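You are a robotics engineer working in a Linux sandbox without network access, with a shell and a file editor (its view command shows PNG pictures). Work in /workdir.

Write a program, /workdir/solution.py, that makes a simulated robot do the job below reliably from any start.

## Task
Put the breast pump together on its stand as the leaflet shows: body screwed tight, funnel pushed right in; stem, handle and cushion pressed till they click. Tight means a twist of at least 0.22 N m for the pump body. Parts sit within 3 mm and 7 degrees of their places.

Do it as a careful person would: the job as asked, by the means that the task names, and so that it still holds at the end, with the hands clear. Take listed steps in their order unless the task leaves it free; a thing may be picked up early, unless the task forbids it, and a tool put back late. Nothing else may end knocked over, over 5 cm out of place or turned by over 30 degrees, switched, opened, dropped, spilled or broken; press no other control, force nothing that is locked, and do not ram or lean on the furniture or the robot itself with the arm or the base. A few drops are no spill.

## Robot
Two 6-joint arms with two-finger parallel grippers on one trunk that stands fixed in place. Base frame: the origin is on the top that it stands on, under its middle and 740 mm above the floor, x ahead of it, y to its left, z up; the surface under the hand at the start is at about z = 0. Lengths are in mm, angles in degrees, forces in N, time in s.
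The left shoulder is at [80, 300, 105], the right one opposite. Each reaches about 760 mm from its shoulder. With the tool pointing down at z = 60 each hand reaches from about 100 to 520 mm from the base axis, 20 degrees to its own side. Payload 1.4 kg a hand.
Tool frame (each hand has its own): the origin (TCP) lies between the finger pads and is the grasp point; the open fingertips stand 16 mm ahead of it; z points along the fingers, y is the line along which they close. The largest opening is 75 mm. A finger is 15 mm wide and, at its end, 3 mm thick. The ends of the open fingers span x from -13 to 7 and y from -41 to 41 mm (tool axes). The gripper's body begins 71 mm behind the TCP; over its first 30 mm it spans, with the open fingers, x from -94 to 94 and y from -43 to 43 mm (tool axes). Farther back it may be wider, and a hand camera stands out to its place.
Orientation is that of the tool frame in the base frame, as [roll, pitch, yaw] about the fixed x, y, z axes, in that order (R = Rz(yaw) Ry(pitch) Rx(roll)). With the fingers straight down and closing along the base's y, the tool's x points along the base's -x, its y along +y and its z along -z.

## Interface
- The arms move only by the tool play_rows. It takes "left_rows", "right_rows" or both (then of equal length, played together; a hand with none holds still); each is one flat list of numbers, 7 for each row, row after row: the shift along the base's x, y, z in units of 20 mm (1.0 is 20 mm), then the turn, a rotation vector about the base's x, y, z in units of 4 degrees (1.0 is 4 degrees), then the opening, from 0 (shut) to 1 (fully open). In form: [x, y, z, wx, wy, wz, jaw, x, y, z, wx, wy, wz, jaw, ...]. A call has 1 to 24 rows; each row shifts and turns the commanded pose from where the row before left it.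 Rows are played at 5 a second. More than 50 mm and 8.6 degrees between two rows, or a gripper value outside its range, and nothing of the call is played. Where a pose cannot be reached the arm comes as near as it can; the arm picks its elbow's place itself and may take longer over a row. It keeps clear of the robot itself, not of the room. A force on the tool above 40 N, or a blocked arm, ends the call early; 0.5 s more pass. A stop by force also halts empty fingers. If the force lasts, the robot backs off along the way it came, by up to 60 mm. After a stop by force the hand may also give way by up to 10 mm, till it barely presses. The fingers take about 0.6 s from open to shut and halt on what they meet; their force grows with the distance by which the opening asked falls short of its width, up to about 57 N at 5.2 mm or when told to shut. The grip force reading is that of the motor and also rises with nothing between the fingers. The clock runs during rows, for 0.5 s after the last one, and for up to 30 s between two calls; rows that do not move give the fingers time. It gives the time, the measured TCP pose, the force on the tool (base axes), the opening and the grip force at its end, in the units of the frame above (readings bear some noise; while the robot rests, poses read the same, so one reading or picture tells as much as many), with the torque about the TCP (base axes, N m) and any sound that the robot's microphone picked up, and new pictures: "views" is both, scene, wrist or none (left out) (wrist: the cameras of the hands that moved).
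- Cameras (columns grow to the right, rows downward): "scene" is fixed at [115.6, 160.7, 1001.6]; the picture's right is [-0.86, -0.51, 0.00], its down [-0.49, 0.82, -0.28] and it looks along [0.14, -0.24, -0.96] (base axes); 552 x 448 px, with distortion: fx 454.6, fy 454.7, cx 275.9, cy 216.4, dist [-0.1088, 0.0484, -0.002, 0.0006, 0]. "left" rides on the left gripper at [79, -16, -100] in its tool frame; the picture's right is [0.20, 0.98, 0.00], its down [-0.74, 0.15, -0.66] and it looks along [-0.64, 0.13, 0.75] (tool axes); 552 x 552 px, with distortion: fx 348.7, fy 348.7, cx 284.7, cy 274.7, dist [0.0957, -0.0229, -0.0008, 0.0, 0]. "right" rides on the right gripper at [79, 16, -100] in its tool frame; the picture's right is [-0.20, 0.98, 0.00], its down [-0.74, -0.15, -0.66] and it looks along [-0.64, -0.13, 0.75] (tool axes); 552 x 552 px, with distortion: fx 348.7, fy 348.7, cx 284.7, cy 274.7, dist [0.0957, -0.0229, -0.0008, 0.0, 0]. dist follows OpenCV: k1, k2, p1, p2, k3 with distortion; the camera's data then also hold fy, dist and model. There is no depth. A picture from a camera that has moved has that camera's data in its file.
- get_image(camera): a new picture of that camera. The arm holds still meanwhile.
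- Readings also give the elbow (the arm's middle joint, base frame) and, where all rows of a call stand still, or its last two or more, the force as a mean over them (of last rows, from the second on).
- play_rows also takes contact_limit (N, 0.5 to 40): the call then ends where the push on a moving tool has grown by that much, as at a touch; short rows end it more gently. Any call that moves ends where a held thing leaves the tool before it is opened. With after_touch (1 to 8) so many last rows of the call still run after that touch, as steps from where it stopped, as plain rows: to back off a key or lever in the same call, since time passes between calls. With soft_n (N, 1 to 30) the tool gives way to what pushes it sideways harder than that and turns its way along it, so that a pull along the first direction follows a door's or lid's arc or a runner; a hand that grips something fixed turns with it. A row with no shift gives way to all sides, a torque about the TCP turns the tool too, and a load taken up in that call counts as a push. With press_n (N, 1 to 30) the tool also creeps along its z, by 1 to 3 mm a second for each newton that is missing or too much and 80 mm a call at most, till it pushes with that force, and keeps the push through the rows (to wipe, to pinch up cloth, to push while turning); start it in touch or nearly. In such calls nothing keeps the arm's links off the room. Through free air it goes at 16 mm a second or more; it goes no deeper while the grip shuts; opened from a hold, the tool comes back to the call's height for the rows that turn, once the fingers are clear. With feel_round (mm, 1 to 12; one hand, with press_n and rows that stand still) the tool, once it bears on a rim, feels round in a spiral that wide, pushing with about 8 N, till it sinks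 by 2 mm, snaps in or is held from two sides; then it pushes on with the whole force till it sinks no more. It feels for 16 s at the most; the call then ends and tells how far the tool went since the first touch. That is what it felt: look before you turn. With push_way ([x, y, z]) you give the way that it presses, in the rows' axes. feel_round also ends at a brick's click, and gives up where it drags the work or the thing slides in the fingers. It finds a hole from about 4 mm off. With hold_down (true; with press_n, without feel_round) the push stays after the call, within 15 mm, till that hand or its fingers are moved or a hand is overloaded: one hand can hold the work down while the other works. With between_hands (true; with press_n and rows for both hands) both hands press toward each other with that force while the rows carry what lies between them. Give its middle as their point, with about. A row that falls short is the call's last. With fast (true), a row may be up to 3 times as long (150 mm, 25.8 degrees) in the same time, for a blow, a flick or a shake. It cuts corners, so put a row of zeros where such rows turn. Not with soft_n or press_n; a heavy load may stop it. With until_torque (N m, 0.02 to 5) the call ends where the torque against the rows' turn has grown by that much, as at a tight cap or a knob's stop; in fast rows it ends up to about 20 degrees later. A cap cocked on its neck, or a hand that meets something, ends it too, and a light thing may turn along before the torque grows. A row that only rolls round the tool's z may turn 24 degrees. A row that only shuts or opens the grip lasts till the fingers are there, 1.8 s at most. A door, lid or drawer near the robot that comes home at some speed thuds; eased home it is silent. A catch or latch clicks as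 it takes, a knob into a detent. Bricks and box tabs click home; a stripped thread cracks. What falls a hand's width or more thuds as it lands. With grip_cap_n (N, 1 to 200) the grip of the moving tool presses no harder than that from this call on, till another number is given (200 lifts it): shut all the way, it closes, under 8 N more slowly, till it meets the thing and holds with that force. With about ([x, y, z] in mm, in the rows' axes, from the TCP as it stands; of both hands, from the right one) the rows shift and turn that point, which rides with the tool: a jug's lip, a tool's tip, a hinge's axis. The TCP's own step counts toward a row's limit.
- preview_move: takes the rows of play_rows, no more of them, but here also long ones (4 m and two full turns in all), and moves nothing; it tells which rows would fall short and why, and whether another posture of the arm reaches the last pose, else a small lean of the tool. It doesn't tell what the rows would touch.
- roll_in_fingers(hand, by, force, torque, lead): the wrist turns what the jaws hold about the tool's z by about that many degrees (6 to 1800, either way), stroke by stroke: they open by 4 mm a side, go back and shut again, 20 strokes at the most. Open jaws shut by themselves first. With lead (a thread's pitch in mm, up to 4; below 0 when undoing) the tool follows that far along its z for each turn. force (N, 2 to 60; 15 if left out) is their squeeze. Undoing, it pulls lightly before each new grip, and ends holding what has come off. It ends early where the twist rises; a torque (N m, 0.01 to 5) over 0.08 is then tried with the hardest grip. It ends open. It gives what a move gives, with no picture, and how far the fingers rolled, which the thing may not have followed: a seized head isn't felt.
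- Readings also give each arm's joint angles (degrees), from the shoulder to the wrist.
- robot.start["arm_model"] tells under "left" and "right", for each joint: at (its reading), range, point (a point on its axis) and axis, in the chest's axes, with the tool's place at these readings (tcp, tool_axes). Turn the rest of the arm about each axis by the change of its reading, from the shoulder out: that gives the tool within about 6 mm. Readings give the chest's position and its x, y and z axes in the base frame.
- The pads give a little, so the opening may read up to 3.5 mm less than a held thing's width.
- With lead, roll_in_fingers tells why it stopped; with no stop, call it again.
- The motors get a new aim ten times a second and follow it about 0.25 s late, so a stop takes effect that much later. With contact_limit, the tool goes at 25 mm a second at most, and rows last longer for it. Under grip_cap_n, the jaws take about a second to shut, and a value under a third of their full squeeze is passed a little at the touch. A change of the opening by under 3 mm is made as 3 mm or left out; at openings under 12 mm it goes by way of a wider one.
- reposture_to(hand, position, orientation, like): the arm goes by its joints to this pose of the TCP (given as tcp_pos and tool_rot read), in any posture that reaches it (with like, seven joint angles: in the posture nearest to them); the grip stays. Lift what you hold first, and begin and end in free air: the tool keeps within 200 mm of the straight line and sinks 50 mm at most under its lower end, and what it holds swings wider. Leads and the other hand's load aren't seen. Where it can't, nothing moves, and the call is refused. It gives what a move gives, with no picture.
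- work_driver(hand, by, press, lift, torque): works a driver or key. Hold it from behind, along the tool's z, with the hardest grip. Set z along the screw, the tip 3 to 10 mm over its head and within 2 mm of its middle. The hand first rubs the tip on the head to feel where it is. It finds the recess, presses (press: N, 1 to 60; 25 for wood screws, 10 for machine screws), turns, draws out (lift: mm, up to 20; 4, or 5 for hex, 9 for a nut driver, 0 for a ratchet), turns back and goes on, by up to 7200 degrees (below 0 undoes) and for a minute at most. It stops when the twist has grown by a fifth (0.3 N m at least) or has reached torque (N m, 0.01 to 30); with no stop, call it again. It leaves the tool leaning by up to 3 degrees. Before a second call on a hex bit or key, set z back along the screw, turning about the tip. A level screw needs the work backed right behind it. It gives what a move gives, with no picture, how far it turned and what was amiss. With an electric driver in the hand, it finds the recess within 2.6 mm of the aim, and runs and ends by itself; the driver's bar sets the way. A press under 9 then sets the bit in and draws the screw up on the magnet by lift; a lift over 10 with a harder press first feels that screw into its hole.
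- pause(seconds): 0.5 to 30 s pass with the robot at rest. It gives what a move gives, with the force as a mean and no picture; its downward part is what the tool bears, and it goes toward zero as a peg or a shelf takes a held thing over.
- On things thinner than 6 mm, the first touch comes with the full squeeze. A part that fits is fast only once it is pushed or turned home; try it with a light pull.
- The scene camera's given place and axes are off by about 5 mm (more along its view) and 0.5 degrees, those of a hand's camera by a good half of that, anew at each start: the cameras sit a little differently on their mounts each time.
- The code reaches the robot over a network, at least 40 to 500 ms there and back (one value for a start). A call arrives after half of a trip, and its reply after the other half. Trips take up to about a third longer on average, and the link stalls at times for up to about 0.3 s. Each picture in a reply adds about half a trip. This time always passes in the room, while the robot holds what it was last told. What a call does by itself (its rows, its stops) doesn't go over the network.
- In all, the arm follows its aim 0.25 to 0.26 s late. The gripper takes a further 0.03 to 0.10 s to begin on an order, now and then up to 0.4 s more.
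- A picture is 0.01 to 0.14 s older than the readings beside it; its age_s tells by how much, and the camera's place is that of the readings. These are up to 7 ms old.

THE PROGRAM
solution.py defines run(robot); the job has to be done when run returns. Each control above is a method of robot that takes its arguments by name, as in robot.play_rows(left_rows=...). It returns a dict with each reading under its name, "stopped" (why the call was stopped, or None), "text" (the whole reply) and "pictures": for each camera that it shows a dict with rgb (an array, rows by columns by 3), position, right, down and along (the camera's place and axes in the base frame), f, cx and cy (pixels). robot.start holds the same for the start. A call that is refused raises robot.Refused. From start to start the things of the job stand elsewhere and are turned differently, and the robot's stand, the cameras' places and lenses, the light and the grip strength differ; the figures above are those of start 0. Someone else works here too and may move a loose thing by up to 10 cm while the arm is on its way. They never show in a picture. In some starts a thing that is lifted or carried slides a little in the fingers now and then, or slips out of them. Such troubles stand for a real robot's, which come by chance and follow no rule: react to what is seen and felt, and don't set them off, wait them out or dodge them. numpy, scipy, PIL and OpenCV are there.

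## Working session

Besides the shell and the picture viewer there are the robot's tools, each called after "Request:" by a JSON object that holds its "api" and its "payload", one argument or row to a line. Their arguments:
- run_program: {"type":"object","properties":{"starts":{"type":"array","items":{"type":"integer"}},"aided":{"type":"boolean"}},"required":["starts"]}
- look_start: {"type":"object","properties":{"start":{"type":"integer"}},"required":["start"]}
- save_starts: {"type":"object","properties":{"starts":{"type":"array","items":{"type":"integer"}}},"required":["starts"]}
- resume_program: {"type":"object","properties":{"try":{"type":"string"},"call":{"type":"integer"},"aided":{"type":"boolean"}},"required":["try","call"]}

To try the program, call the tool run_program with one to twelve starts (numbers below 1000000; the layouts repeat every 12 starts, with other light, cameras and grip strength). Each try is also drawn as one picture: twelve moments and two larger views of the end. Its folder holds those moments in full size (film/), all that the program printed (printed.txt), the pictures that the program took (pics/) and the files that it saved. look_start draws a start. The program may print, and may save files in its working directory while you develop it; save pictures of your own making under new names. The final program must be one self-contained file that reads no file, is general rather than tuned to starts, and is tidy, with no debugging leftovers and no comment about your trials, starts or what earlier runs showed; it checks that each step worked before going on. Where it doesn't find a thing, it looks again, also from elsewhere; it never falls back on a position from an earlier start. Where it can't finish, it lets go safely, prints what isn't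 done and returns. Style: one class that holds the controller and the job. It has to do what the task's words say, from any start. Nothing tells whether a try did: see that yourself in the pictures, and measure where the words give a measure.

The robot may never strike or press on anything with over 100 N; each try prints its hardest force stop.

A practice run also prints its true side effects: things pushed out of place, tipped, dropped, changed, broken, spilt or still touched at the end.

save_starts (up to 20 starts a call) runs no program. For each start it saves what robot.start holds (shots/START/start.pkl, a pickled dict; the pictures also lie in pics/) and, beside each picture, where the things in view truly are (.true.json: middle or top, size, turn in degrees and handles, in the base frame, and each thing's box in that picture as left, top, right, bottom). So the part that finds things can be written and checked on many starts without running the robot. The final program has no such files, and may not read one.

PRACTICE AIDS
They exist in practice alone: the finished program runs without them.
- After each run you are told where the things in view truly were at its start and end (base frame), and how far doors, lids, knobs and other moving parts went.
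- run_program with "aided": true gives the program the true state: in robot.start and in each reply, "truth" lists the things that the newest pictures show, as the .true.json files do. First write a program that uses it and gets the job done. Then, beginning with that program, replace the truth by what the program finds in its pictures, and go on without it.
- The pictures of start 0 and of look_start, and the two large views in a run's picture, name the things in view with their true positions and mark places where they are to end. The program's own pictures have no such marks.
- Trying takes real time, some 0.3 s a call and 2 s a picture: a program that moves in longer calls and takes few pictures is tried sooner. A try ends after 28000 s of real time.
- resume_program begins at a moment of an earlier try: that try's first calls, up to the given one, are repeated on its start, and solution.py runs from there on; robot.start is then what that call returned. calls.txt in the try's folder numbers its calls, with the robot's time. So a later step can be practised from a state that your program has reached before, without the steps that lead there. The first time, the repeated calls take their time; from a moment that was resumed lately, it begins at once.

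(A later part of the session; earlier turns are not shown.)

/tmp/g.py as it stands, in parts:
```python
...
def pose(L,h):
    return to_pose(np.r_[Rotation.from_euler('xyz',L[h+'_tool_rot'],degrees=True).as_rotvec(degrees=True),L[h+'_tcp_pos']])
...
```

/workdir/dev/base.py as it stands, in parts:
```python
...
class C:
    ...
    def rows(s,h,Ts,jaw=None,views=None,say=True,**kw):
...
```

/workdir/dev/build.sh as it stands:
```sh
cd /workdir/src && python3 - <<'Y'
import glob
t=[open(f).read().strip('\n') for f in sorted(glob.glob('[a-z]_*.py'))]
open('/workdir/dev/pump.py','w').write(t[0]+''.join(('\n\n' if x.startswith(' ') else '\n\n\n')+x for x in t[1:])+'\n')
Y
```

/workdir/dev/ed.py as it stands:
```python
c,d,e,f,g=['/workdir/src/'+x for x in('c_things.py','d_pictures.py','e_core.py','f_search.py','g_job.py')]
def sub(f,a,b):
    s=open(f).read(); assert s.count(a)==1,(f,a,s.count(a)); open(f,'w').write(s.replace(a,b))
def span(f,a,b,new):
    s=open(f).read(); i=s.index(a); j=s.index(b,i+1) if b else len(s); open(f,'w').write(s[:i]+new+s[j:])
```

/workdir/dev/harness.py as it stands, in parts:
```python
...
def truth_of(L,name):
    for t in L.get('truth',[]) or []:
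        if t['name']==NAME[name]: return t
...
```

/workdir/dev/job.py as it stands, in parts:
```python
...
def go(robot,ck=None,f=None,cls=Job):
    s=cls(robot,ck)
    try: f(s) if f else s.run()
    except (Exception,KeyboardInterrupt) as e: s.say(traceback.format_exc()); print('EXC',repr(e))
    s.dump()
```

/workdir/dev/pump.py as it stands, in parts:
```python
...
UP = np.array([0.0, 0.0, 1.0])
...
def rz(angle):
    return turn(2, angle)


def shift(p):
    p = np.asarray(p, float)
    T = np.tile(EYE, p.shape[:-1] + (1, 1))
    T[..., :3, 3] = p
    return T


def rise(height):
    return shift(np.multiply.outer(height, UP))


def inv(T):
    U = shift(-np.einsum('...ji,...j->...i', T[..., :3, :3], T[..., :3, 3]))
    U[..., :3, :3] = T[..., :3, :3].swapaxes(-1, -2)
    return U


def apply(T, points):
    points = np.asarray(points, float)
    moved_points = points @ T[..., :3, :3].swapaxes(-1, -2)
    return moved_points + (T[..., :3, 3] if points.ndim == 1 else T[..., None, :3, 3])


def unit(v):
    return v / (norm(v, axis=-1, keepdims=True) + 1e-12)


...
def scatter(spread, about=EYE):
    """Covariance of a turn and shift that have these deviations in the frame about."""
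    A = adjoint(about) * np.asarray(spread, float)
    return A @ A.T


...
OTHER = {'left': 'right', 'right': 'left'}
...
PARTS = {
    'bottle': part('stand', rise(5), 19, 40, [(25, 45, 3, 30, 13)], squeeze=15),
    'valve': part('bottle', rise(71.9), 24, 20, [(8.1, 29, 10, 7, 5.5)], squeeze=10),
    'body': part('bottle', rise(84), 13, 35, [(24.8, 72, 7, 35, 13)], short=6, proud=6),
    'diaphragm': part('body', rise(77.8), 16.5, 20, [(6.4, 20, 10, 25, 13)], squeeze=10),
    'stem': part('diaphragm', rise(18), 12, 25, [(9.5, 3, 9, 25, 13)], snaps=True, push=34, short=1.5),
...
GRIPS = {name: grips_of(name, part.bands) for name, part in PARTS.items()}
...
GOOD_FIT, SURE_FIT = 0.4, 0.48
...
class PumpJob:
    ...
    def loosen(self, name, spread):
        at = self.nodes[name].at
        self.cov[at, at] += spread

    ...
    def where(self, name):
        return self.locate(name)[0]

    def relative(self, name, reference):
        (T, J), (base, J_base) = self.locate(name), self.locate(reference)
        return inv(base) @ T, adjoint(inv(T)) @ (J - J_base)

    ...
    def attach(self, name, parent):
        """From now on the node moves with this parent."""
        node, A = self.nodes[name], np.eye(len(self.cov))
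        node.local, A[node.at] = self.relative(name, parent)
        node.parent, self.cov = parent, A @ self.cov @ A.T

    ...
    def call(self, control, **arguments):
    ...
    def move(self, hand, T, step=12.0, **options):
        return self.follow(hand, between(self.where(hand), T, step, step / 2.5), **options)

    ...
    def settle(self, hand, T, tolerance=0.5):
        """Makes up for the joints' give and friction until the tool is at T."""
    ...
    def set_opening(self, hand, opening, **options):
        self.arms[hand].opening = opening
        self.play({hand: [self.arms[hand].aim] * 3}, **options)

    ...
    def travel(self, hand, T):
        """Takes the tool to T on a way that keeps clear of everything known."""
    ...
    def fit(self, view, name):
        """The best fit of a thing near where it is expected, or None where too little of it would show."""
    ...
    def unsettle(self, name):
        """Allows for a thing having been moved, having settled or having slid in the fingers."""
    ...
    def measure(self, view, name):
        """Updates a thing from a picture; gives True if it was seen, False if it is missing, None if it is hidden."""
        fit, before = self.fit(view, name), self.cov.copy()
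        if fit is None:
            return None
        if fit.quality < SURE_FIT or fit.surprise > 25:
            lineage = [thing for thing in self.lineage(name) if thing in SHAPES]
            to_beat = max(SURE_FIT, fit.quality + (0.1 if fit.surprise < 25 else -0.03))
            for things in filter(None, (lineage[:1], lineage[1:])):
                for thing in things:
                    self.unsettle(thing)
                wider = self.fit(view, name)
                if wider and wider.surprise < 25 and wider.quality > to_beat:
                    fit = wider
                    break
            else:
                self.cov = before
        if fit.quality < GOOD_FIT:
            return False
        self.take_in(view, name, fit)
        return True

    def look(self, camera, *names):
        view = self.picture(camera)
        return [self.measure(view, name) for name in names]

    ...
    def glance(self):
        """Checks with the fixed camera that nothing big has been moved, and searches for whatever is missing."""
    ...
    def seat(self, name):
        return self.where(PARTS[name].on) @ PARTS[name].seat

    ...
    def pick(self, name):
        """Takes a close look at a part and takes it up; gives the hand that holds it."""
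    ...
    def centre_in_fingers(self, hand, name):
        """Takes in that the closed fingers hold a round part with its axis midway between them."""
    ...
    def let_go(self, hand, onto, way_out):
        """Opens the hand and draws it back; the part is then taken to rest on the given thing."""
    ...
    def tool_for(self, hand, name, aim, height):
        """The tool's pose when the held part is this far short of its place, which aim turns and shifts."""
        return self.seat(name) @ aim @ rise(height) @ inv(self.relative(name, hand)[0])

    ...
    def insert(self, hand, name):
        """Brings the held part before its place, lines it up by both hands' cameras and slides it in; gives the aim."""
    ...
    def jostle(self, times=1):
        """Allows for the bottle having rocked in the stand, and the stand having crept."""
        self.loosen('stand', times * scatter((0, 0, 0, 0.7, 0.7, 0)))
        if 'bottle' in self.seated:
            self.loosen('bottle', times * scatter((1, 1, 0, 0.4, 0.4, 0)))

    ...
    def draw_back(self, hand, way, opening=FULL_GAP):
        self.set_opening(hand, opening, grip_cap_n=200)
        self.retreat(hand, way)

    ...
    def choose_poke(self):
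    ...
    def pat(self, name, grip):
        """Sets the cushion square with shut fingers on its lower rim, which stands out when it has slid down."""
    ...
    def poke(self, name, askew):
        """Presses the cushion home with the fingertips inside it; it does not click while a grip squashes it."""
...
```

```bash
cd /workdir; python3 - <<'E'
import sys; sys.path.insert(0,'dev')
from ed import *
sub(e,"""        if fit.quality < SURE_FIT or fit.surprise > 25:
""","""        if fit.quality < (GOOD_FIT if name == 'bottle' else SURE_FIT) or fit.surprise > 25:
""")
E
sh dev/build.sh
cat > dev/x_rel.py <<'E'
from job import *
name='cushion'
def st(s,hand=None,pic=False):
    if pic: s.call('get_image',camera='scene')
    c,f=truth_of(s.last,'cushion'),truth_of(s.last,'funnel')
    if not(c and f): return '?'
    R=s.seat('cushion')[:3,:3]; ax=R[:,2]; dn=-unit(UP-ax*ax[2]); M=np.array([ax,dn,np.cross(ax,dn)])
    if s.f0 is None: s.f0=np.array(f['centre'],float)
    r=M@(np.array(c['centre'],float)-f['centre']); m=M@(f['centre']-s.f0); z=lambda v:','.join(f'{x:.0f}' for x in v)
    return f"c{z(r)} t{c['tilt']}/{f['tilt']} p{z(m)}"+(f" F{s.arms[hand].force[2]:.0f} g{s.arms[hand].gap:.0f}" if hand else '')
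def tips(s,hand): return apply(inv(s.where(name))@s.where(hand),(1,0,15.5))[2]
def opening(s,hand,gaps):
    arm=s.arms[hand]; rows=np.zeros((len(gaps),7)); rows[:,6]=np.array(gaps)/75; arm.opening=gaps[-1]
    s.call('play_rows',**{hand+'_rows':rows.ravel().tolist()})
def v0(s,hand,aim,o):
    s.move(hand,s.tool_for(hand,name,aim,0),2); s.settle(hand,s.tool_for(hand,name,aim,-2.5)); o.append(st(s,hand))
def variant(gap,heights,slow=True):
    def v(s,hand,aim,o):
        s.set_opening(hand,gap); o.append(st(s,hand))
        for h in heights: s.move(hand,s.tool_for(hand,name,aim,h),2); o.append(st(s,hand))
        if slow: opening(s,hand,[gap+3.1,gap+6.2,gap+9.3]); o.append(st(s,hand))
    return v
def regrasp(s,hand,rng):
    arm=s.arms[hand]; s.nodes[name].local=PARTS[name].seat@rise(1.7); s.loosen(name,scatter((3,3,1,2,2,2))); s.jostle(2)
    s.look(hand,'body','funnel',name); s.look(OTHER[hand],'body','funnel',name)
    T0=s.where(name); G=s.G; k=(T0@rz(np.arange(0,360,2))@G)[:,:3,1]@s.y0; G=rz(2*k.argmax())@G
    T=T0@rise(rng.uniform(1,2))@G; ax=T0[:3,2]
    s.set_opening(hand,75); s.move(hand,shift(8*ax)@T,6); s.settle(hand,shift(8*ax)@T); s.move(hand,T,2)
    s.set_opening(hand,0,grip_cap_n=9); s.set_opening(hand,0)
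    arm.held=name; s.attach(name,hand); s.loosen(name,scatter((2,3,2,.7,1.5,.7),G)); s.centre_in_fingers(hand,name)
    s.move(hand,shift(26*ax+UP)@s.where(hand),3); s.unsettle(name); s.jostle(2); s.loosen('bottle',scatter((0,0,3,0,0,0))); s.look(hand,name)
def loop(s,plan,seed=0,noise=1.0):
    rng=np.random.default_rng(seed); s.glance(); hand=s.pick(name); s.G=GRIPS[name].pose[np.argmin(GRIPS[name].cost.min(1)),0]
    for i,(tag,v) in enumerate(plan):
        s.heard=''; aim=s.insert(hand,name); s.y0=s.where(hand)[:3,1]; s.f0=None; d=rng.normal(size=3)*noise*(i>0)
        if i==0: s.G=inv(s.relative(name,hand)[0]); s.G=rise(19.5-tips(s,hand))@s.G
        o=[f'{tag} n{s.n} tips {tips(s,hand):.1f} d{d}',st(s,hand,True)]
        v(s,hand,aim@shift(d),o)
        try: s.let_go(hand,'funnel',s.seat(name)[:3,2]*30)
        finally: o.append('=> '+st(s)); print(' | '.join(o))
        if i<len(plan)-1:
            c,f=truth_of(s.last,'cushion'),truth_of(s.last,'funnel')
            if abs(c['tilt']-f['tilt'])>3:
                g=s.choose_poke(); s.nodes[name].local=PARTS[name].seat; s.travel(hand,s.seat(name)@rise(25)@g.pose); s.pat(name,g); print('   pat',st(s))
            regrasp(s,hand,rng)
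    s.poke(name,False); print('poked',st(s),s.heard); s.draw_back(s.holder,30*UP); s.holder=None
E
cat > solution.py <<'E'
import sys; sys.path.insert(0,'/workdir/dev')
from x_rel import *
A=('55:0',variant(55,[0])); B=('55:-2,1',variant(55,[-2,1]))
def run(robot): go(robot, ck='/workdir/runs/077_start213/ck447.pkl', f=lambda s: loop(s,[A,B,A,B,A,B]))
E
```

```text
(no output)
```

Request:
{"api": "resume_program", "payload": {
  "try": "077_start213",
  "call": 447,
  "aided": true
}}

```text
start 213: the program ran to its end; ended at 788 s after 62 calls; force stops 0; side effects: none; picture: runs/078_start213/film.png
truly, at the start (base frame, mm): pump stand middle [313.0, -48.0, 12.0], turned 99.0 degrees; milk collecting bottle middle [351.0, 212.0, 52.0], turned -93.0 degrees; duckbill valve middle [239.0, 199.0, 23.0], turned -120.0 degrees; pump funnel middle [313.0, -217.0, 39.0], turned -91.0 degrees; pump body middle [346.0, 318.0, 51.0], turned -93.0 degrees; pull stem middle [235.0, -273.0, 21.0], turned -91.0 degrees; pump handle middle [375.0, -290.0, 56.0], turned -91.0 degrees; funnel cushion middle [299.0, -319.0, 19.0], turned -91.0 degrees; grey drying tray middle [299.0, 275.0, 16.0], turned -93.0 degrees; blue drying tray middle [307.0, -269.0, 53.0], turned -91.0 degrees; folded blue t-shirt middle [544.0, 394.0, 30.0], turned 91.0 degrees; folded grey t-shirt middle [548.0, 401.0, 10.0], turned 89.0 degrees; yellow whale t-shirt middle [554.0, -397.0, 33.0], its own corners (two of the hem, then the upper outer ends) [[642.0, -362.0, 13.0], [560.0, -357.0, 2.0], [477.0, -329.0, 4.0], [589.0, -489.0, 1.0]], the middle of its top edge [473.0, -435.0, 6.0], 21% lying open; breast pump leaflet middle [579.0, -39.0, 133.0], turned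 -93.0 degrees
truly, at the end (base frame, mm): pump funnel middle [283.0, -86.0, 164.0], turned -74.0 degrees; pump body middle [308.0, -53.0, 136.0], turned 53.0 degrees; pull stem middle [315.0, -45.0, 201.0], turned -63.0 degrees; pump handle middle [328.0, -27.0, 145.0], turned 53.0 degrees; funnel cushion middle [300.0, -127.0, 23.0], turned 40.0 degrees; blue drying tray middle [310.0, -239.0, 53.0], turned -91.0 degrees; grey drying tray middle [299.0, 275.0, 16.0], turned -93.0 degrees; yellow whale t-shirt middle [554.0, -397.0, 33.0], its own corners (two of the hem, then the upper outer ends) [[642.0, -362.0, 13.0], [560.0, -357.0, 2.0], [477.0, -329.0, 4.0], [589.0, -489.0, 1.0]], the middle of its top edge [473.0, -435.0, 6.0], 21% lying open; folded blue t-shirt middle [544.0, 394.0, 30.0], turned 91.0 degrees; breast pump leaflet middle [579.0, -39.0, 133.0], turned -93.0 degrees; folded grey t-shirt middle [548.0, 401.0, 10.0], turned 89.0 degrees
55:0 n476 tips 22.4 d[ 0. -0.  0.] | c37,2,1 t55/57 p0,0,0 F1 g42 | c34,6,1 t51/58 p0,0,0 F-0 g55 | c33,4,1 t48/57 p-1,-2,-0 F4 g55 | c33,5,-1 t51/58 p0,0,-1 F0 g64 | => c33,5,-1 t51/58 p0,0,-1
   pat c48,40,-18 t57/57 p-0,-0,-3
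trouble: the cushion cannot be brought to its place in this grip
EXC Trouble('the cushion cannot be brought to its place in this grip')
```

```bash
cd /workdir && cp dev/pump_061.py solution.py && ls dev | head -80 && wc -l src/*.py && diff <(cat dev/pump_061.py) <(sh dev/build.sh >/dev/null; cat dev/pump.py) | wc -l
```

```text
__pycache__
aims.py
aims497.pkl
base.py
build.sh
calls.py
cl.py
col.py
crop.py
crop2.py
cu.py
cw.py
ed.py
exp.py
fake.py
fallen.py
fallen2.py
fe.py
fits.py
fitset.py
fric.py
fs_058_start80.pkl
fs_058_start81.pkl
fs_058_start82.pkl
fs_058_start83.pkl
fs_058_start84.pkl
fs_058_start85.pkl
fs_058_start86.pkl
fs_058_start87.pkl
fs_058_start88.pkl
fs_058_start89.pkl
fs_058_start90.pkl
fs_058_start91.pkl
fs_061_start105.pkl
fs_061_start92.pkl
fs_061_start97.pkl
fst.py
full.py
fv.py
fv2.py
gather.py
harness.py
hm.py
hm2.py
hv.py
job.py
k1.py
k2.py
kin.py
lag.py
lag2.py
leaf.py
lg.sh
lo.py
m1.py
m2.py
m3.py
m4.py
m5.py
m6.py
m7.py
mont.py
mp.py
obs.pkl
opens.py
param.py
plot.py
pump.py
pump_061.py
pump_077.py
r1.py
refit.py
rel.py
rel2.py
rel3.py
replay.py
res.sh
rests.py
rr.py
s1.py
   235 src/a_geometry.py
   157 src/b_shapes.py
   159 src/c_things.py
   210 src/d_pictures.py
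   453 src/e_core.py
   178 src/f_search.py
   673 src/g_job.py
  2065 total
265
```

```bash
cd /workdir && cat src/g_job.py
```

```text
    # ------------------------------------------------------------ gripping

    def viewpoint(self, hand, point, reach, apart_from=None):
        """A free tool pose from which the hand's camera sees a point from about this far, below the fingers."""
        bearing = heading(point - SHOULDER[hand])
        swing, tilt, far = (g.ravel() for g in np.meshgrid(np.arange(-75, 76, 15), np.arange(0, 71, 10), (1, 1.2, 1.5)))
        sight = unit(np.array([0, -0.36, 1]))
        ahead = apply(camera_mount(hand), np.outer(far * reach, sight))
        T = shift(point) @ aimed(bearing + swing, tilt) @ shift(-ahead)
        q = self.solve(hand, T)
        cost = np.abs(swing) / 90 + np.abs(tilt - 25) / 40 + 3 * far
        eyes = apply(T, camera_mount(hand)[:3, 3])
        if apart_from is not None:
            cost += np.abs(angle_between(eyes - point, apart_from - point) - 90) / 25
        centres, radii = self.balls(OTHER[hand], self.arms[OTHER[hand]].q, self.arms[OTHER[hand]].gap)
        cost += 2 * hidden_by_balls(np.c_[centres, radii + 5][radii > 5], point, eyes).any(1)
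        around = [name for name in self.things() if distance(self.solids([name]), point[None])[0] > 25]
        cost += 2 * hidden(self.solids(around), point, eyes)
        fine = np.flatnonzero((leeway(q) > 4) & (eyes[:, 2] > 0.3 * far * reach))
        fine = fine[self.clearance(hand, q[fine], FULL_GAP, laden=True, berth=30) > 20] if len(fine) else fine
        return T[fine[cost[fine].argmin()]] if len(fine) else None

    def middle(self, name):
        return apply(self.where(name), SKINS[name].mean(0))

    def nearest_hand(self, point):
        return min(SIDE, key=lambda hand: norm(SHOULDER[hand] - point))

    def nearest_tool(self, point):
        return min(SIDE, key=lambda hand: norm(self.where(hand)[:3, 3] - point))

    def go_to_see(self, hand, point, reach, apart_from=None):
        """Takes a hand's camera to where it sees a point; tells whether there is such a place."""
        T, arm = self.viewpoint(hand, point, reach, apart_from), self.arms[hand]
        if T is not None:
            arm.opening = arm.opening if arm.held else FULL_GAP
            self.travel(hand, T)
        return T is not None

    def inspect(self, hand, *names, reach=200):
        """Measures these things from where a hand's camera sees the last of them."""
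        return self.look(hand, *names) if self.go_to_see(hand, self.middle(names[-1]), reach) else [None] * len(names)

    def rate_grips(self, hand, name, part_poses, grips, way_out, wanted=True, force=0 * UP, berth=None):
        """Cost of holding a part at these poses in these grips, of pushing it and of the way out; inf if impossible."""
        tools = part_poses @ grips.pose
        shape, tools = tools.shape[:-2], tools.reshape(-1, 4, 4)
        opening = np.broadcast_to(grips.opening, shape).ravel()
        q = self.solve(hand, shift(np.multiply.outer((0, 0.5, 1), way_out[None])) @ tools)
        left = np.minimum(leeway(q).min(0), leeway(q[0] + joint_give(hand, q[0], force)))
        cost = np.where((left > 3) & np.broadcast_to(wanted, shape).ravel(), 3 / np.maximum(left, 1), np.inf)
        for gap in np.unique(opening):
            k = np.flatnonzero(np.isfinite(cost) & (opening == gap))
            if len(k):
                room = self.clearance(hand, q[:, k].reshape(-1, 6), gap, [name], berth=berth).reshape(3, -1).min(0)
                cost[k] += np.where(room > 0.5, 1.5 / np.maximum(room, 0.5), np.inf)
        for T in self.shunned:
            alike = angle_between(tools[:, :3, :3].swapaxes(1, 2), T[:3, :3].T).max(1) < 25
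            cost += 4 * (alike & (norm(tools[:, :3, 3] - T[:3, 3], axis=1) < 30))
        return (cost + np.nan_to_num(np.abs(q[0, :, 4] - 90) / 90 + np.abs(q[0, :, 5]) / 200)).reshape(shape)

    def cheapest(self, hand, grips, cost):
        k = np.unravel_index(cost.argmin(), cost.shape)
        return Record(cost=cost[k], hand=hand, pose=grips.pose[k], width=grips.width[k[0], 0],
                      opening=grips.opening[k[0], 0])

    def seat(self, name):
        return self.where(PARTS[name].on) @ PARTS[name].seat

    def way_off(self, name):
        """The direction in which a part comes away from where it is."""
        return self.seat(name)[:3, 2] if name == 'funnel' and self.nodes[name].parent == 'body' else UP

    def grips(self, name):
        """The grips on a part; the port of a body that lies on its side is in the way of the usual ones."""
        return SKIRT_GRIPS if name == 'body' and self.where(name)[2, 2] < 0.5 else GRIPS[name]

    def rate_taking(self, hand, name):
        grips, way_out = self.grips(name), self.way_off(name) * (PARTS[name].lift + 15)
        return grips.cost + self.rate_grips(hand, name, self.where(name), grips, way_out, np.isfinite(grips.cost))

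    def rate_giving(self, hand, name, grips, spins=0, wanted=True):
        part, seat = PARTS[name], self.seat(name)
        force = -min(part.push, FIRM_PUSH) * seat[:3, 2]
        return self.rate_grips(hand, name, seat @ rz(spins), grips, seat[:3, 2] * (part.depth + 15), wanted, force)

    def choose_grip(self, name, taking=None):
        """The hand and grip that suit both taking a part up and putting it in its place."""
        options = []
        for hand in SIDE:
            take = taking[hand] if taking else self.rate_taking(hand, name)
            wanted = np.isfinite(take) if PARTS[name].keyed else np.isfinite(take).any(1)[:, None]
            give = self.rate_giving(hand, name, self.grips(name), wanted=wanted)
            give = give if PARTS[name].keyed else give.min(1, keepdims=True)
            grip = self.cheapest(hand, self.grips(name), take + give)
            if name == 'funnel' and np.isfinite(grip.cost):
                spin = SPINS[self.rate_giving(hand, name, grip, SPINS).argmin()]
                grip.cost += self.rate_hold(hand, self.seat(name) @ rz(spin) @ grip.pose)
            options.append(grip)
        return least_costly(options)

    def grasp(self, name, grip, height):
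        """Comes down on a thing from this height, watching it, and closes the fingers on it."""
        hand, arm, part = grip.hand, self.arms[grip.hand], PARTS[name]
        if not np.isfinite(grip.cost):
            raise Trouble(f'there is no way to grip the {name}')

        def tool(above):
            return shift(above * self.way_off(name)) @ self.where(name) @ grip.pose

        arm.opening = grip.opening
        self.travel(hand, tool(height))
        seen = self.look(hand, name)
        if seen == [False] and not (name in self.seated and any(self.look(hand, *self.lineage(name)[1:3]))):
            self.miss(name)
        self.settle(hand, tool(height), 1.5)
        self.move(hand, tool(3))
        if not any(seen + self.look(hand, name)) and name not in self.seated:
            self.miss(name)
        self.settle(hand, tool(0), 0.6)
        self.set_opening(hand, 0, grip_cap_n=part.squeeze)
        if not (0.5 * grip.width if part.squeeze < 200 else grip.width - 4.5) < arm.gap < grip.width + 3:
            self.shunned.append(tool(0))
            self.unsettle(name)
            raise Trouble(f'the fingers missed the {name}')

    def take_up(self, name, grip):
        """Grips a part and lifts it clear."""
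        part, hand, arm, way = PARTS[name], grip.hand, self.arms[grip.hand], self.way_off(name)
        self.rest(OTHER[hand], self.middle(name))
        self.grasp(name, grip, part.lift + 15)
        arm.held, arm.width, arm.source = name, grip.width, (self.nodes[name].parent, self.nodes[name].local, way)
        self.attach(name, hand)
        self.loosen(name, scatter((2, 3, 2, 0.7, 1.5, 0.7), grip.pose))
        self.centre_in_fingers(hand, name)
        self.move(hand, shift(way * (part.lift + 15)) @ self.where(hand), 3 if part.floppy else 8)
        self.check_held(hand)
        if part.floppy:
            self.unsettle(name)
        if self.look(hand, name) == [False]:
            self.unsettle(name)

    def pick(self, name):
        """Takes a close look at a part and takes it up; gives the hand that holds it."""
        grip = self.choose_grip(name)
        hand = grip.hand if np.isfinite(grip.cost) else self.nearest_hand(self.middle(name))
        self.rest(OTHER[hand], self.middle(name))
        self.examine(hand, name)
        for _ in range(3):
            grip = self.choose_grip(name)
            if np.isfinite(grip.cost) or name not in self.toppled:
                break
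            self.examine(self.lay_over(name), name)
        self.take_up(name, grip)
        return grip.hand

    def open_spot(self, name):
        """A place on the bare table near a part, with room all round."""
        spots = TABLE[(np.abs(TABLE[:, :2] - (260, 0)) < (70, 480)).all(1)]
        others = np.concatenate([apply(self.where(thing), SKINS[thing]) for thing in self.things() if thing != name])
        room = cdist(spots[:, :2], others[:, :2]).min(1) * [self.floor(spot)[0] is None for spot in spots]
        return spots[(room.clip(max=100) - 0.1 * norm(spots - self.middle(name), axis=1)).argmax()]

    def lay_over(self, name):
        """Pinches a fallen part and lays it down so that it can be gripped for its place; gives the hand."""
        pinches = grips_of(name, [(*WAISTS[name], None, 7)], range(-175, 180, 5), pinch=True)
        T, spot, options = self.where(name), self.open_spot(name), []
        level = np.abs((T @ pinches.pose)[..., 2, 1]) < (0.6 if name in LOPSIDED else 0.08)
        taking = {hand: self.rate_grips(hand, name, T, pinches, 35 * UP, level & np.isfinite(pinches.cost))
                  for hand in SIDE}
        sides = [(tilt, spin) for tilt, spin in RESTS[name] if 40 < tilt < 100]
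        for (rest, spin), yaw, tilt in product(sides, range(0, 360, 30), (0, 80, 100)):
            lying = attitude(name, rz(yaw) @ ry(max(tilt, rest)) @ rz(spin)).pose
            lying = shift(spot - apply(lying, UP * WAISTS[name][1]) * (1, 1, 0)) @ lying
            if not tilt:
                plan = self.imagined()
                plan.put(name, None, lying, ON_TRAY)
                later = plan.choose_grip(name).cost
            for hand, spins in product(SIDE, [0 * SPINS] if name in LOPSIDED else [-SPINS, 180 - SPINS]):
                cost = taking[hand] + later + max(tilt - rest, 0) / 20
                cost += self.rate_grips(hand, name, lying @ rz(spins), pinches, 35 * UP, np.isfinite(cost))
                options.append((self.cheapest(hand, pinches, cost), lying @ rz(spins[cost.min(0).argmin()])))
        grip, lying = min(options, key=lambda option: option[0].cost)
        if not np.isfinite(grip.cost):
            self.miss(name)
        self.take_up(name, grip)
        self.arms[grip.hand].source = None, lying, UP
        self.put_back(grip.hand)
        return grip.hand

    def centre_in_fingers(self, hand, name):
        """Takes in that the closed fingers hold a round part with its axis midway between them."""
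        G = self.relative(name, hand)[0]
        pad = inv(G) @ shift((0, 0, 8))
        axis = unit(G[:3, 2] * (1, 0, 1))
        straight = G @ to_pose(np.r_[G[:3, :3].T @ np.cross(G[:3, 2], axis) * np.degrees(1), 0, 0, 0])
        straight = shift((0, -apply(straight, UP * pad[2, 3])[1], 0)) @ straight
        frame = rise(pad[2, 3]) @ rz(heading(pad[:3, 1]) - 90)
        self.observe(name, hand, straight, np.linalg.inv(scatter((1.5, 1e3, 1e3, 1e3, 0.4, 1e3), frame)))

    def let_go(self, hand, onto, way_out):
        """Opens the hand and draws it back; the part is then taken to rest on the given thing."""
        arm = self.arms[hand]
        name, arm.held = arm.held, None
        self.attach(name, onto)
        self.loosen(name, scatter((3, 3, 1, 3, 3, 3) if PARTS[name].floppy else (1.5, 1.5, 1, 0.7, 0.7, 1.5)))
        for caught in range(5):
            if caught:
                # The tips are inside the rim of the part's place, which they would drag along.
                self.set_opening(hand, 0)
                arm.trim = np.zeros(6)
                self.retreat(hand, 3 * unit(way_out) + 2 * UP)
            self.set_opening(hand, min(FULL_GAP, arm.width + 18))
            if arm.gap > arm.width + 4:
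                break
        self.retreat(hand, way_out)
        if 'thud' in self.heard:
            self.lose(name)

    def put_back(self, hand):
        """Sets a held part down where it was taken from."""
        name, (parent, local, way) = self.arms[hand].held, self.arms[hand].source

        def tool(above):
            return shift(above * way) @ self.where(parent) @ local @ inv(self.relative(name, hand)[0])

        self.rest(OTHER[hand], tool(0)[:3, 3])
        self.travel(hand, tool(PARTS[name].lift + 15))
        self.look(hand, *filter(None, (parent, name)))
        self.settle(hand, tool(PARTS[name].lift))
        self.move(hand, tool(1), 3)
        self.heard = ''
        self.let_go(hand, parent, way * (PARTS[name].lift + 15))
        self.met.add(name)
        self.toppled.add(name)

    # ------------------------------------------------------------ putting in

    def tool_for(self, hand, name, aim, height):
        """The tool's pose when the held part is this far short of its place, which aim turns and shifts."""
        return self.seat(name) @ aim @ rise(height) @ inv(self.relative(name, hand)[0])

    def offset(self, name):
        """How far a part is from its place: across, along its axis, and in tilt."""
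        T = inv(self.seat(name)) @ self.where(name)
        middle = apply(T, UP * SKINS[name][:, 2].mean()) - UP * SKINS[name][:, 2].mean()
        return norm(middle[:2]), middle[2], angle_between(T[:3, 2], UP)

    def watch(self, cameras, name):
        """Measures what a held part goes on, and the part, with these cameras; gives the sightings of each."""
        names = dict.fromkeys(self.lineage(PARTS[name].on)[1::-1] + self.seated[-1:] + [name])
        sightings = np.array([self.look(camera, *names) for camera in cameras])
        return sightings[:, :-1].ravel(), sightings[:, -1]

    def peek(self, hand, name):
        """Looks from one side past the held part, which hides its place."""
        poses = rise(20) @ self.where(hand) @ shift([(0, -70, 0), (0, 70, 0)])
        poses = poses[leeway(self.solve(hand, poses)) > 2]
        room = self.clearance(hand, self.solve(hand, poses), laden=True) if len(poses) else [0]
        if max(room) > ROOM:
            self.travel(hand, poses[np.argmax(room)])
            self.watch([hand], name)

    def insert(self, hand, name):
        """Brings the held part before its place, lines it up by both hands' cameras and slides it in; gives the aim."""
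        part, helper = PARTS[name], OTHER[hand]
        spins = np.arange(0, 1 if part.keyed else 360, 5)
        held = Record(pose=inv(self.relative(name, hand)[0]), opening=min(FULL_GAP, self.arms[hand].width + 18))
        cost = self.rate_giving(hand, name, held, spins)
        if not np.isfinite(cost.min()):
            self.put_back(hand)
< truncated lines 272-372 >
...rip_cap_n=200)
        self.retreat(hand, way)

    def rate_hold(self, hand, T):
        """The cost of the other hand's hold while this one pushes into the port at T."""
        plan = self.imagined()
        plan.arms[hand].q = self.solve(hand, T)
        return plan.choose_hold(OTHER[hand], -self.seat('funnel')[:3, 2]).cost

    def choose_poke(self):
        seat, options = self.seat('cushion'), []
        for hand in SIDE:
            cost = self.rate_grips(hand, 'cushion', seat, POKE, 25 * seat[:3, 2], force=-FIRM_PUSH * seat[:3, 2])
            options.append(self.cheapest(hand, POKE, cost + POKE.cost))
            if np.isfinite(cost.min()):
                options[-1].cost += self.rate_hold(hand, seat @ options[-1].pose)
        return least_costly(options)

    def pat(self, name, grip):
        """Sets the cushion square with shut fingers on its lower rim, which stands out when it has slid down."""
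        hand, seat = grip.hand, self.seat(name)
        rim = seat @ shift(-CUSHION_RIM * unit(seat[2, :3] * (1, 1, 0)))
        self.set_opening(hand, 0)
        self.settle(hand, rim @ rise(29) @ grip.pose, 0.8)
        for height in (9, 29):
            self.move(hand, rim @ rise(height) @ grip.pose, 2)
        self.set_opening(hand, grip.opening)
        self.jostle(4)
        self.look(hand, PARTS[name].on)

    def poke(self, name, askew):
        """Presses the cushion home with the fingertips inside it; it does not click while a grip squashes it."""
        axis, grip = self.seat(name)[:3, 2], self.choose_poke()
        if not np.isfinite(grip.cost):
            raise Trouble(f'the {name} cannot be pressed')
        hand = grip.hand
        self.rest(OTHER[hand])
        self.nodes[name].local = PARTS[name].seat
        self.set_opening(hand, grip.opening, grip_cap_n=200)
        self.travel(hand, self.seat(name) @ rise(25) @ grip.pose)
        seen = self.look(hand, PARTS[name].on, name)[1]
        if askew or not seen or self.offset(name)[2] > 3:
            self.pat(name, grip)
        self.settle(hand, self.seat(name) @ rise(18) @ grip.pose, 0.8)
        self.press_home(hand, name, max(FORCES), 13)
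        self.draw_back(hand, 32 * axis, grip.opening - 8)
        self.nodes[name].local = PARTS[name].seat

    # ------------------------------------------------------------ screwing

    def imagined(self):
        """A copy of the estimate to plan with."""
        plan = copy(self)
        plan.nodes, plan.arms, plan.cov = deepcopy(self.nodes), deepcopy(self.arms), self.cov.copy()
        return plan

    def best_stroke(self, hand, wanted, force, berth=None):
        """The grip on the body from which a hand can turn it best by the wanted angle, and how far."""
        grips, way = GRIPS['body'], int(np.sign(wanted))
        cost = self.rate_grips(hand, 'body', self.where('body'), grips, UP * 20, force=-force * UP, berth=berth)
        reach = np.cumprod([np.roll(np.isfinite(cost), -way * k, 1) for k in range(20)], 0).sum(0) * 10 - 10
        reach = np.minimum(reach, abs(wanted))
        halfway = np.take_along_axis(cost, (np.arange(len(SPINS)) + way * (reach // 20).astype(int)) % len(SPINS), 1)
        away = norm(self.where(hand)[:3, 3] - self.middle('body'))
        cost += grips.cost + halfway + (abs(wanted) - reach) / 7 + away / 100
        cost[reach < min(abs(wanted), TWIST)] = np.inf
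        grip = self.cheapest(hand, grips, cost)
        grip.angle = way * reach.flat[cost.argmin()]
        return grip

    def stroke(self, wanted, force=0):
        """Turns the body once by up to the wanted angle, bearing down on it; gives the angle."""
        grip = least_costly(self.best_stroke(hand, wanted, force) for hand in SIDE)
        hand = grip.hand
        self.rest(OTHER[hand])
        self.grasp('body', grip, 20)
        T = self.where(hand)
        poses = spun(T, np.linspace(0, grip.angle, int(abs(grip.angle) // 5) + 2), self.where('body'))
        if force:
            self.play({hand: [self.bearing(hand, T, -UP, force)] * 2})
        self.play({hand: [self.bearing(hand, rise(-0.2 * force) @ P, -UP, force) for P in poses]})
        if force:
            self.ease_off({hand: poses[-1]})
        return self.end_stroke(hand, T)

    def end_stroke(self, hand, T):
        """Takes in how far the hand has turned the body since it was at T, and lets go; gives that angle."""
        node, turned = self.nodes['body'], to_vector(self.where(hand) @ inv(T))[2]
        node.local = node.local @ rz(turned) @ rise(max(min(turned / 120, 0), min(-self.offset('body')[1], 0)))
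        self.loosen('body', scatter((0.3, 0.3, 4, 0.2, 0.2, 0.7)))
        self.jostle(2)
        self.draw_back(hand, 20 * UP)
        return turned

    def choose_twist(self):
        """The grips for holding the bottle with one hand and twisting the body with the other."""
        pairs, bottle = [], self.where('bottle')
        for holder in SIDE:
            plan, cost = self.imagined(), SIDE_HOLD.cost
            for _ in range(2):
                cost = cost + plan.rate_grips(holder, 'bottle', bottle, SIDE_HOLD, 12 * UP, np.isfinite(cost)) / 2
                plan.nodes['body'].local = plan.nodes['body'].local @ rz(-TWIST)
            plan = self.imagined()
            for _ in range(12):
                hold = self.cheapest(holder, SIDE_HOLD, cost)
                if np.isfinite(hold.cost):
                    cost[:, cost.min(0).argmin()] = np.inf
                    plan.arms[holder].q, plan.arms[holder].gap = self.solve(holder, bottle @ hold.pose), hold.width
                    pairs.append((hold, plan.best_stroke(OTHER[holder], -TWIST, 0, BERTH)))
        return min(pairs, key=lambda pair: pair[0].cost + pair[1].cost, default=(hold, hold))

    def tighten(self):
        """Twists the body while the other hand holds the bottle; tells whether it has become tight."""
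        hold, grip = self.choose_twist()
        if not np.isfinite(hold.cost + grip.cost):
            return False
        hand, arm, holder = grip.hand, self.arms[grip.hand], self.arms[hold.hand]
        self.rest(hand)
        self.grasp('bottle', hold, 12)
        self.grasp('body', grip, 20)
        T, axis, before = self.where(hand), self.where('body'), arm.torque[2] - holder.torque[2]
        for angle in np.arange(1, TWIST, 1.0):
            self.follow(hand, [spun(T, -angle, axis)])
            twist = (arm.torque[2] - holder.torque[2] - before) / 2
            if twist > TIGHT:
                break
        self.end_stroke(hand, T)
        self.draw_back(hold.hand, 12 * UP)
        return twist > TIGHT

    def screw(self):
        """Runs the body down its thread, then tightens it."""
        for _ in range(20):
            down = self.screwed > THREAD
            if down and self.tighten():
                return self.straighten()
            self.screwed -= self.stroke(-70 if down else -150, SCREW_PUSH)
        raise Trouble('the body does not get tight')

    def straighten(self):
        """Looks at the pump, and stands it upright where the bottle leans in the stand."""
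        for _ in range(3):
            hand = self.nearest_hand(self.middle('body'))
            self.rest(OTHER[hand])
            self.jostle()
            if not any(self.inspect(hand, 'body', 'stand', 'bottle', reach=260)):
                self.miss('bottle')
            if self.offset('bottle')[2] < 2:
                return
            name = 'handle' if 'handle' in self.seated else 'body'
            grip = least_costly(self.cheapest(h, GRIPS[name], self.rate_taking(h, name)) for h in SIDE)
            self.rest(OTHER[grip.hand])
            self.grasp(name, grip, 30)
            bottle = self.nodes['bottle']
            upright = PARTS['bottle'].seat @ rz(heading(bottle.local[:3, 0]))
            T = self.where('stand') @ upright @ inv(self.where('bottle')) @ self.where(grip.hand)
            self.move(grip.hand, T, 3)
            self.heard = ''
            self.press(grip.hand, T, -UP, [6])
            self.ease_off({grip.hand: T})
            bottle.local = upright
            self.draw_back(grip.hand, 30 * UP)
        raise Trouble('the bottle leans in the stand')

    def rate_turn(self, angle, taking):
        """What the steps that are left would cost with the body turned by this angle."""
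        plan, cost = self.imagined(), abs(angle) / 400
        plan.nodes['body'].local = plan.nodes['body'].local @ rz(angle)
        for name in taking:
            cost += plan.choose_grip(name, taking[name]).cost
            if not np.isfinite(cost):
                return cost
            plan.nodes[name].parent, plan.nodes[name].local = PARTS[name].on, PARTS[name].seat
        return cost + plan.choose_poke().cost

    def turn_pump(self):
        """Turns the pump in its stand so that one hand can push into the port while the other holds against it."""
        taking = {name: {hand: self.rate_taking(hand, name) for hand in SIDE}
                  for name in ('handle', 'funnel', 'cushion')}
        hand = min(SIDE, key=lambda h: taking['funnel'][h].min())
        goals = heading(self.middle('body') - SHOULDER[hand]) + np.arange(-70, 71, 10)
        costs = np.array([self.rate_turn(wrap(goal - heading(self.where('body')[:3, 0])), taking) for goal in goals])
        if not np.isfinite(costs.min()):
            raise Trouble('no turn of the pump lets the hands reach the port')
        goal = goals[np.convolve(np.pad(costs.clip(max=costs.min() + 8), 1, 'edge'), (1, 2, 1), 'valid').argmin()]
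        for _ in range(6):
            angle = wrap(goal - heading(self.where('body')[:3, 0]))
            if abs(angle) < 5:
                return self.straighten()
            self.stroke(angle)
            self.look(self.nearest_tool(self.middle('body')), 'body')
        raise Trouble('the pump does not turn')

    # ------------------------------------------------------------ the leaflet's steps

    def put_in(self, name):
        """Takes a part, puts it in its place, presses it as hard as its grip allows, and lets go."""
        part = PARTS[name]
        hand = self.nodes[name].parent if self.nodes[name].parent in SIDE else self.pick(name)
        self.heard = ''
        aim = self.insert(hand, name)
        if part.push:
            self.press_home(hand, name, part.push, part.short - 1.5)
        elif part.floppy:
            # The pump is left free, so that it can give way while the part springs back to its shape.
            self.move(hand, self.tool_for(hand, name, aim, 0), 2)
            self.settle(hand, self.tool_for(hand, name, aim, -2.5))
        self.let_go(hand, part.on, self.seat(name)[:3, 2] * (part.lift + 10))

    def shows_in_place(self, name):
        """Tells whether a part shows in its place; looks from elsewhere in case of doubt."""
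        part, hand, sightings = PARTS[name], self.nearest_tool(self.middle(name)), []
        slack = 4 if part.snaps else 2 if part.short else 0
        bounds = np.array([3.5, 3 + part.proud, 7]) + slack + np.multiply(part.on == 'bottle', ROCKING)
        self.loosen(name, scatter((1.5, 1.5, 0, 0.7, 0.7, 1.5)))
        for look in (partial(self.look, hand), partial(self.inspect, hand), partial(self.inspect, OTHER[hand])):
            sightings.append(look(part.on, name)[1])
            if sightings[-1] and (self.offset(name) < bounds).all():
                return True
            self.unsettle(name)
        if False in sightings and not any(sightings) and not self.clicked:
            self.lose(name)
        return False

    def is_home(self, name):
        """Tells whether a part has clicked if it should, and else whether it shows in its place."""
        part, there = PARTS[name], self.shows_in_place(name)
        home = self.clicked if part.snaps else there
        if 'thud' in self.heard and not (there and home):
            self.lose(name)
        if home:
            seat = part.seat @ rise(part.proud)
            spin = rz(heading((inv(seat) @ self.nodes[name].local)[:3, 0]))
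            self.observe(name, part.on, seat @ spin, np.diag([1, 1, 0, 3, 3, 2]))
        return home

    def mount(self, name):
        """Gets a part home; one that an earlier attempt has left at its place is looked at first."""
        part = PARTS[name]
        there = self.nodes[name].parent == part.on
        if not (there and self.is_home(name)):
            self.heard = ''
            if not (there and part.floppy):
                self.put_in(name)
            if part.floppy and not self.clicked:
                self.poke(name, askew=there)
            if self.holder:
                self.draw_back(self.holder, 30 * UP)
                self.holder = None
            if not self.is_home(name):
                raise Trouble(f'the {name} is not home')
        self.seated.append(name)
        self.clicked = False

    def withdraw(self):
        """Frees the hands of all but a well held part, draws them back from what is near, and folds the arms up."""
        self.holder = None
        for hand, arm in self.arms.items():
            if not arm.held and arm.gap > arm.opening + 2:
                self.set_opening(hand, FULL_GAP, grip_cap_n=200)
            T = self.where(hand)
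            ways = shift(35 * unit(np.r_[UP - np.multiply.outer((0, 1, 3), T[:3, 2]), [-T[:3, 2]]])) @ T
            ways = ways[leeway(self.solve(hand, ways)) > 1]
            if len(ways) and self.clearance(hand, arm.q[None], laden=True)[0] < 15:
                self.move(hand, ways[self.clearance(hand, self.solve(hand, ways), laden=True).argmax()], 6)
        for hand in sorted(SIDE, key=lambda h: bool(self.arms[h].held)):
            with suppress(Trouble):
                self.rest(hand)

    def attempt(self, step, *arguments):
        """Does a step, starting it over where it goes wrong."""
        for failures in range(TRIES):
            try:
                if failures:
                    self.withdraw()
                self.glance()
                return step(*arguments)
            except Trouble:
                if failures == TRIES - 1:
                    raise

    def run(self):
        steps = [(f'{name} in place', self.mount, name) for name in PARTS] + [('pump upright', self.straighten)]
        steps[3:3] = [('body tight', self.screw), ('port turned to the hands', self.turn_pump)]
        try:
            for hand in SIDE:
                self.calibrate_mount(hand, self.robot.start['pictures'][hand])
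            while steps:
                self.attempt(*steps[0][1:])
                steps.pop(0)
        except (Trouble, self.robot.Refused) as trouble:
            print(f'Stopped, since {trouble}. Not done:', ', '.join(step[0] for step in steps))
        for hand in SIDE:
            with suppress(Trouble, self.robot.Refused):
                self.withdraw()
                if self.arms[hand].held:
                    self.put_back(hand)
                    self.rest(hand)


def run(robot):
    PumpJob(robot).run()
```

```bash
cd /workdir && sed -n 268,376p src/g_job.py
```

```text
        held = Record(pose=inv(self.relative(name, hand)[0]), opening=min(FULL_GAP, self.arms[hand].width + 18))
        cost = self.rate_giving(hand, name, held, spins)
        if not np.isfinite(cost.min()):
            self.put_back(hand)
            raise Trouble(f'the {name} cannot be brought to its place in this grip')
        aim, cameras = rz(spins[cost.argmin()]), [hand]
        self.travel(hand, self.tool_for(hand, name, aim, part.depth + 15))
        self.check_held(hand)
        if not any(self.watch(cameras, name)[0]):
            self.peek(hand, name)
            self.travel(hand, self.tool_for(hand, name, aim, part.depth + 15))
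        point = (2 * apply(self.seat(name), UP * (part.depth + 5)) + self.middle(part.on)) / 3
        if self.go_to_see(helper, point, 215, self.where(hand + ' camera')[:3, 3]):
            self.watch([helper], name)
            cameras.append(helper)
        for nudge in NUDGES:
            self.move(hand, self.tool_for(hand, name, aim, part.depth + 6))
            self.settle(hand, self.tool_for(hand, name, aim, part.depth + 4))
            place_seen, part_seen = self.watch(cameras, name)
            if all(seen is None for seen in place_seen):
                self.shunned.append(self.tool_for(hand, name, aim, 0))
                raise Trouble(f'the place for the {name} is hidden')
            if not any(place_seen):
                self.miss(part.on)
            if not any(part_seen):
                self.check_held(hand)
                self.unsettle(name)
                raise Trouble(f'the {name} does not show in the fingers')
            self.settle(hand, self.tool_for(hand, name, aim @ nudge, part.depth + 2))
            if self.slide_in(hand, name, aim @ nudge, cameras):
                return aim
        raise Trouble(f'the {name} does not go in')

    def slide_in(self, hand, name, aim, cameras):
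        """Tells whether the part went in; it backs out again where it did not."""
        part, start = PARTS[name], self.where(hand)
        height = part.depth + 2
        for goal in [part.depth - 8] * (part.depth - part.short > 15) + [part.short]:
            heights = np.linspace(height, goal, int((height - goal) / 2) + 2)[1:]
            done = self.follow(hand, self.tool_for(hand, name, aim, heights))
            self.check_held(hand)
            if height > part.depth:
                self.jostle()
                self.watch(cameras, name)
            height = goal
            if not done or self.offset(name)[1] > goal + 3:
                self.move(hand, start, 4)
                self.renew_aim(hand)
                self.jostle()
                return False
        return True

    def jostle(self, times=1):
        """Allows for the bottle having rocked in the stand, and the stand having crept."""
        self.loosen('stand', times * scatter((0, 0, 0, 0.7, 0.7, 0)))
        if 'bottle' in self.seated:
            self.loosen('bottle', times * scatter((1, 1, 0, 0.4, 0.4, 0)))

    # ------------------------------------------------------------ pressing

    def bearing(self, hand, T, way, force):
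        """Joint aims at which the tool stays on the line through T along way and pushes along it."""
        q = self.solve(hand, shift((self.where(hand) - T)[:3, 3] @ way * way) @ T)
        return q + self.arms[hand].trim + joint_give(hand, q, force * way)

    def press(self, hand, T, way, forces):
        """Pushes harder and harder, while the holder pushes back, till something is heard or gives way."""
        holder, held_at = self.holder, self.where(self.holder)
        for force in forces:
            paths = {hand: [self.bearing(hand, T, way, force)] * 2}
            if holder:
                q = self.solve(holder, shift(0.3 * force * brace(way)) @ held_at)
                paths[holder] = [q + self.arms[holder].trim + joint_give(holder, q, force * brace(way))] * 2
            if not self.play(paths) or self.heard or (self.where(hand) - T)[:3, 3] @ way > 12 + force / 3:
                break

    def ease_off(self, poses):
        """Takes the load off these hands, which end at the given poses."""
        for _ in range(2):
            if self.play({hand: np.linspace(self.arms[hand].aim, self.solve(hand, T) + self.arms[hand].trim, 5)[1:]
                          for hand, T in poses.items()}):
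                break

    def choose_hold(self, hand, way):
        """The best grip on the handle's cap for holding the pump against a push this way."""
        grips, T, force = GRIPS['handle'], self.where('handle'), FIRM_PUSH * brace(way)
        askew = angle_between((T @ grips.pose)[..., :3, 2], force)
        cost = self.rate_grips(hand, 'handle', T, grips, 30 * UP, np.isfinite(grips.cost) & (askew < 80), force, BERTH)
        return self.cheapest(hand, grips, cost + (askew / 30) ** 2)

    def press_home(self, hand, name, push, ahead):
        """Goes ahead and presses a part into its place; where that is sideways, the other hand holds the pump first."""
        way = -self.seat(name)[:3, 2]
        if way[2] > -0.9:
            self.grasp('handle', self.choose_hold(OTHER[hand], way), 30)
            self.holder = OTHER[hand]
        if ahead > 1:
            self.move(hand, shift(ahead * way) @ self.where(hand), 2)
        poses = {h: self.where(h) for h in (hand, self.holder) if h}
        self.press(hand, poses[hand], way, [force for force in FORCES if force <= push])
        self.ease_off(poses)
        self.jostle()

    def draw_back(self, hand, way, opening=FULL_GAP):
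        self.set_opening(hand, opening, grip_cap_n=200)
        self.retreat(hand, way)

    def rate_hold(self, hand, T):
        """The cost of the other hand's hold while this one pushes into the port at T."""
```

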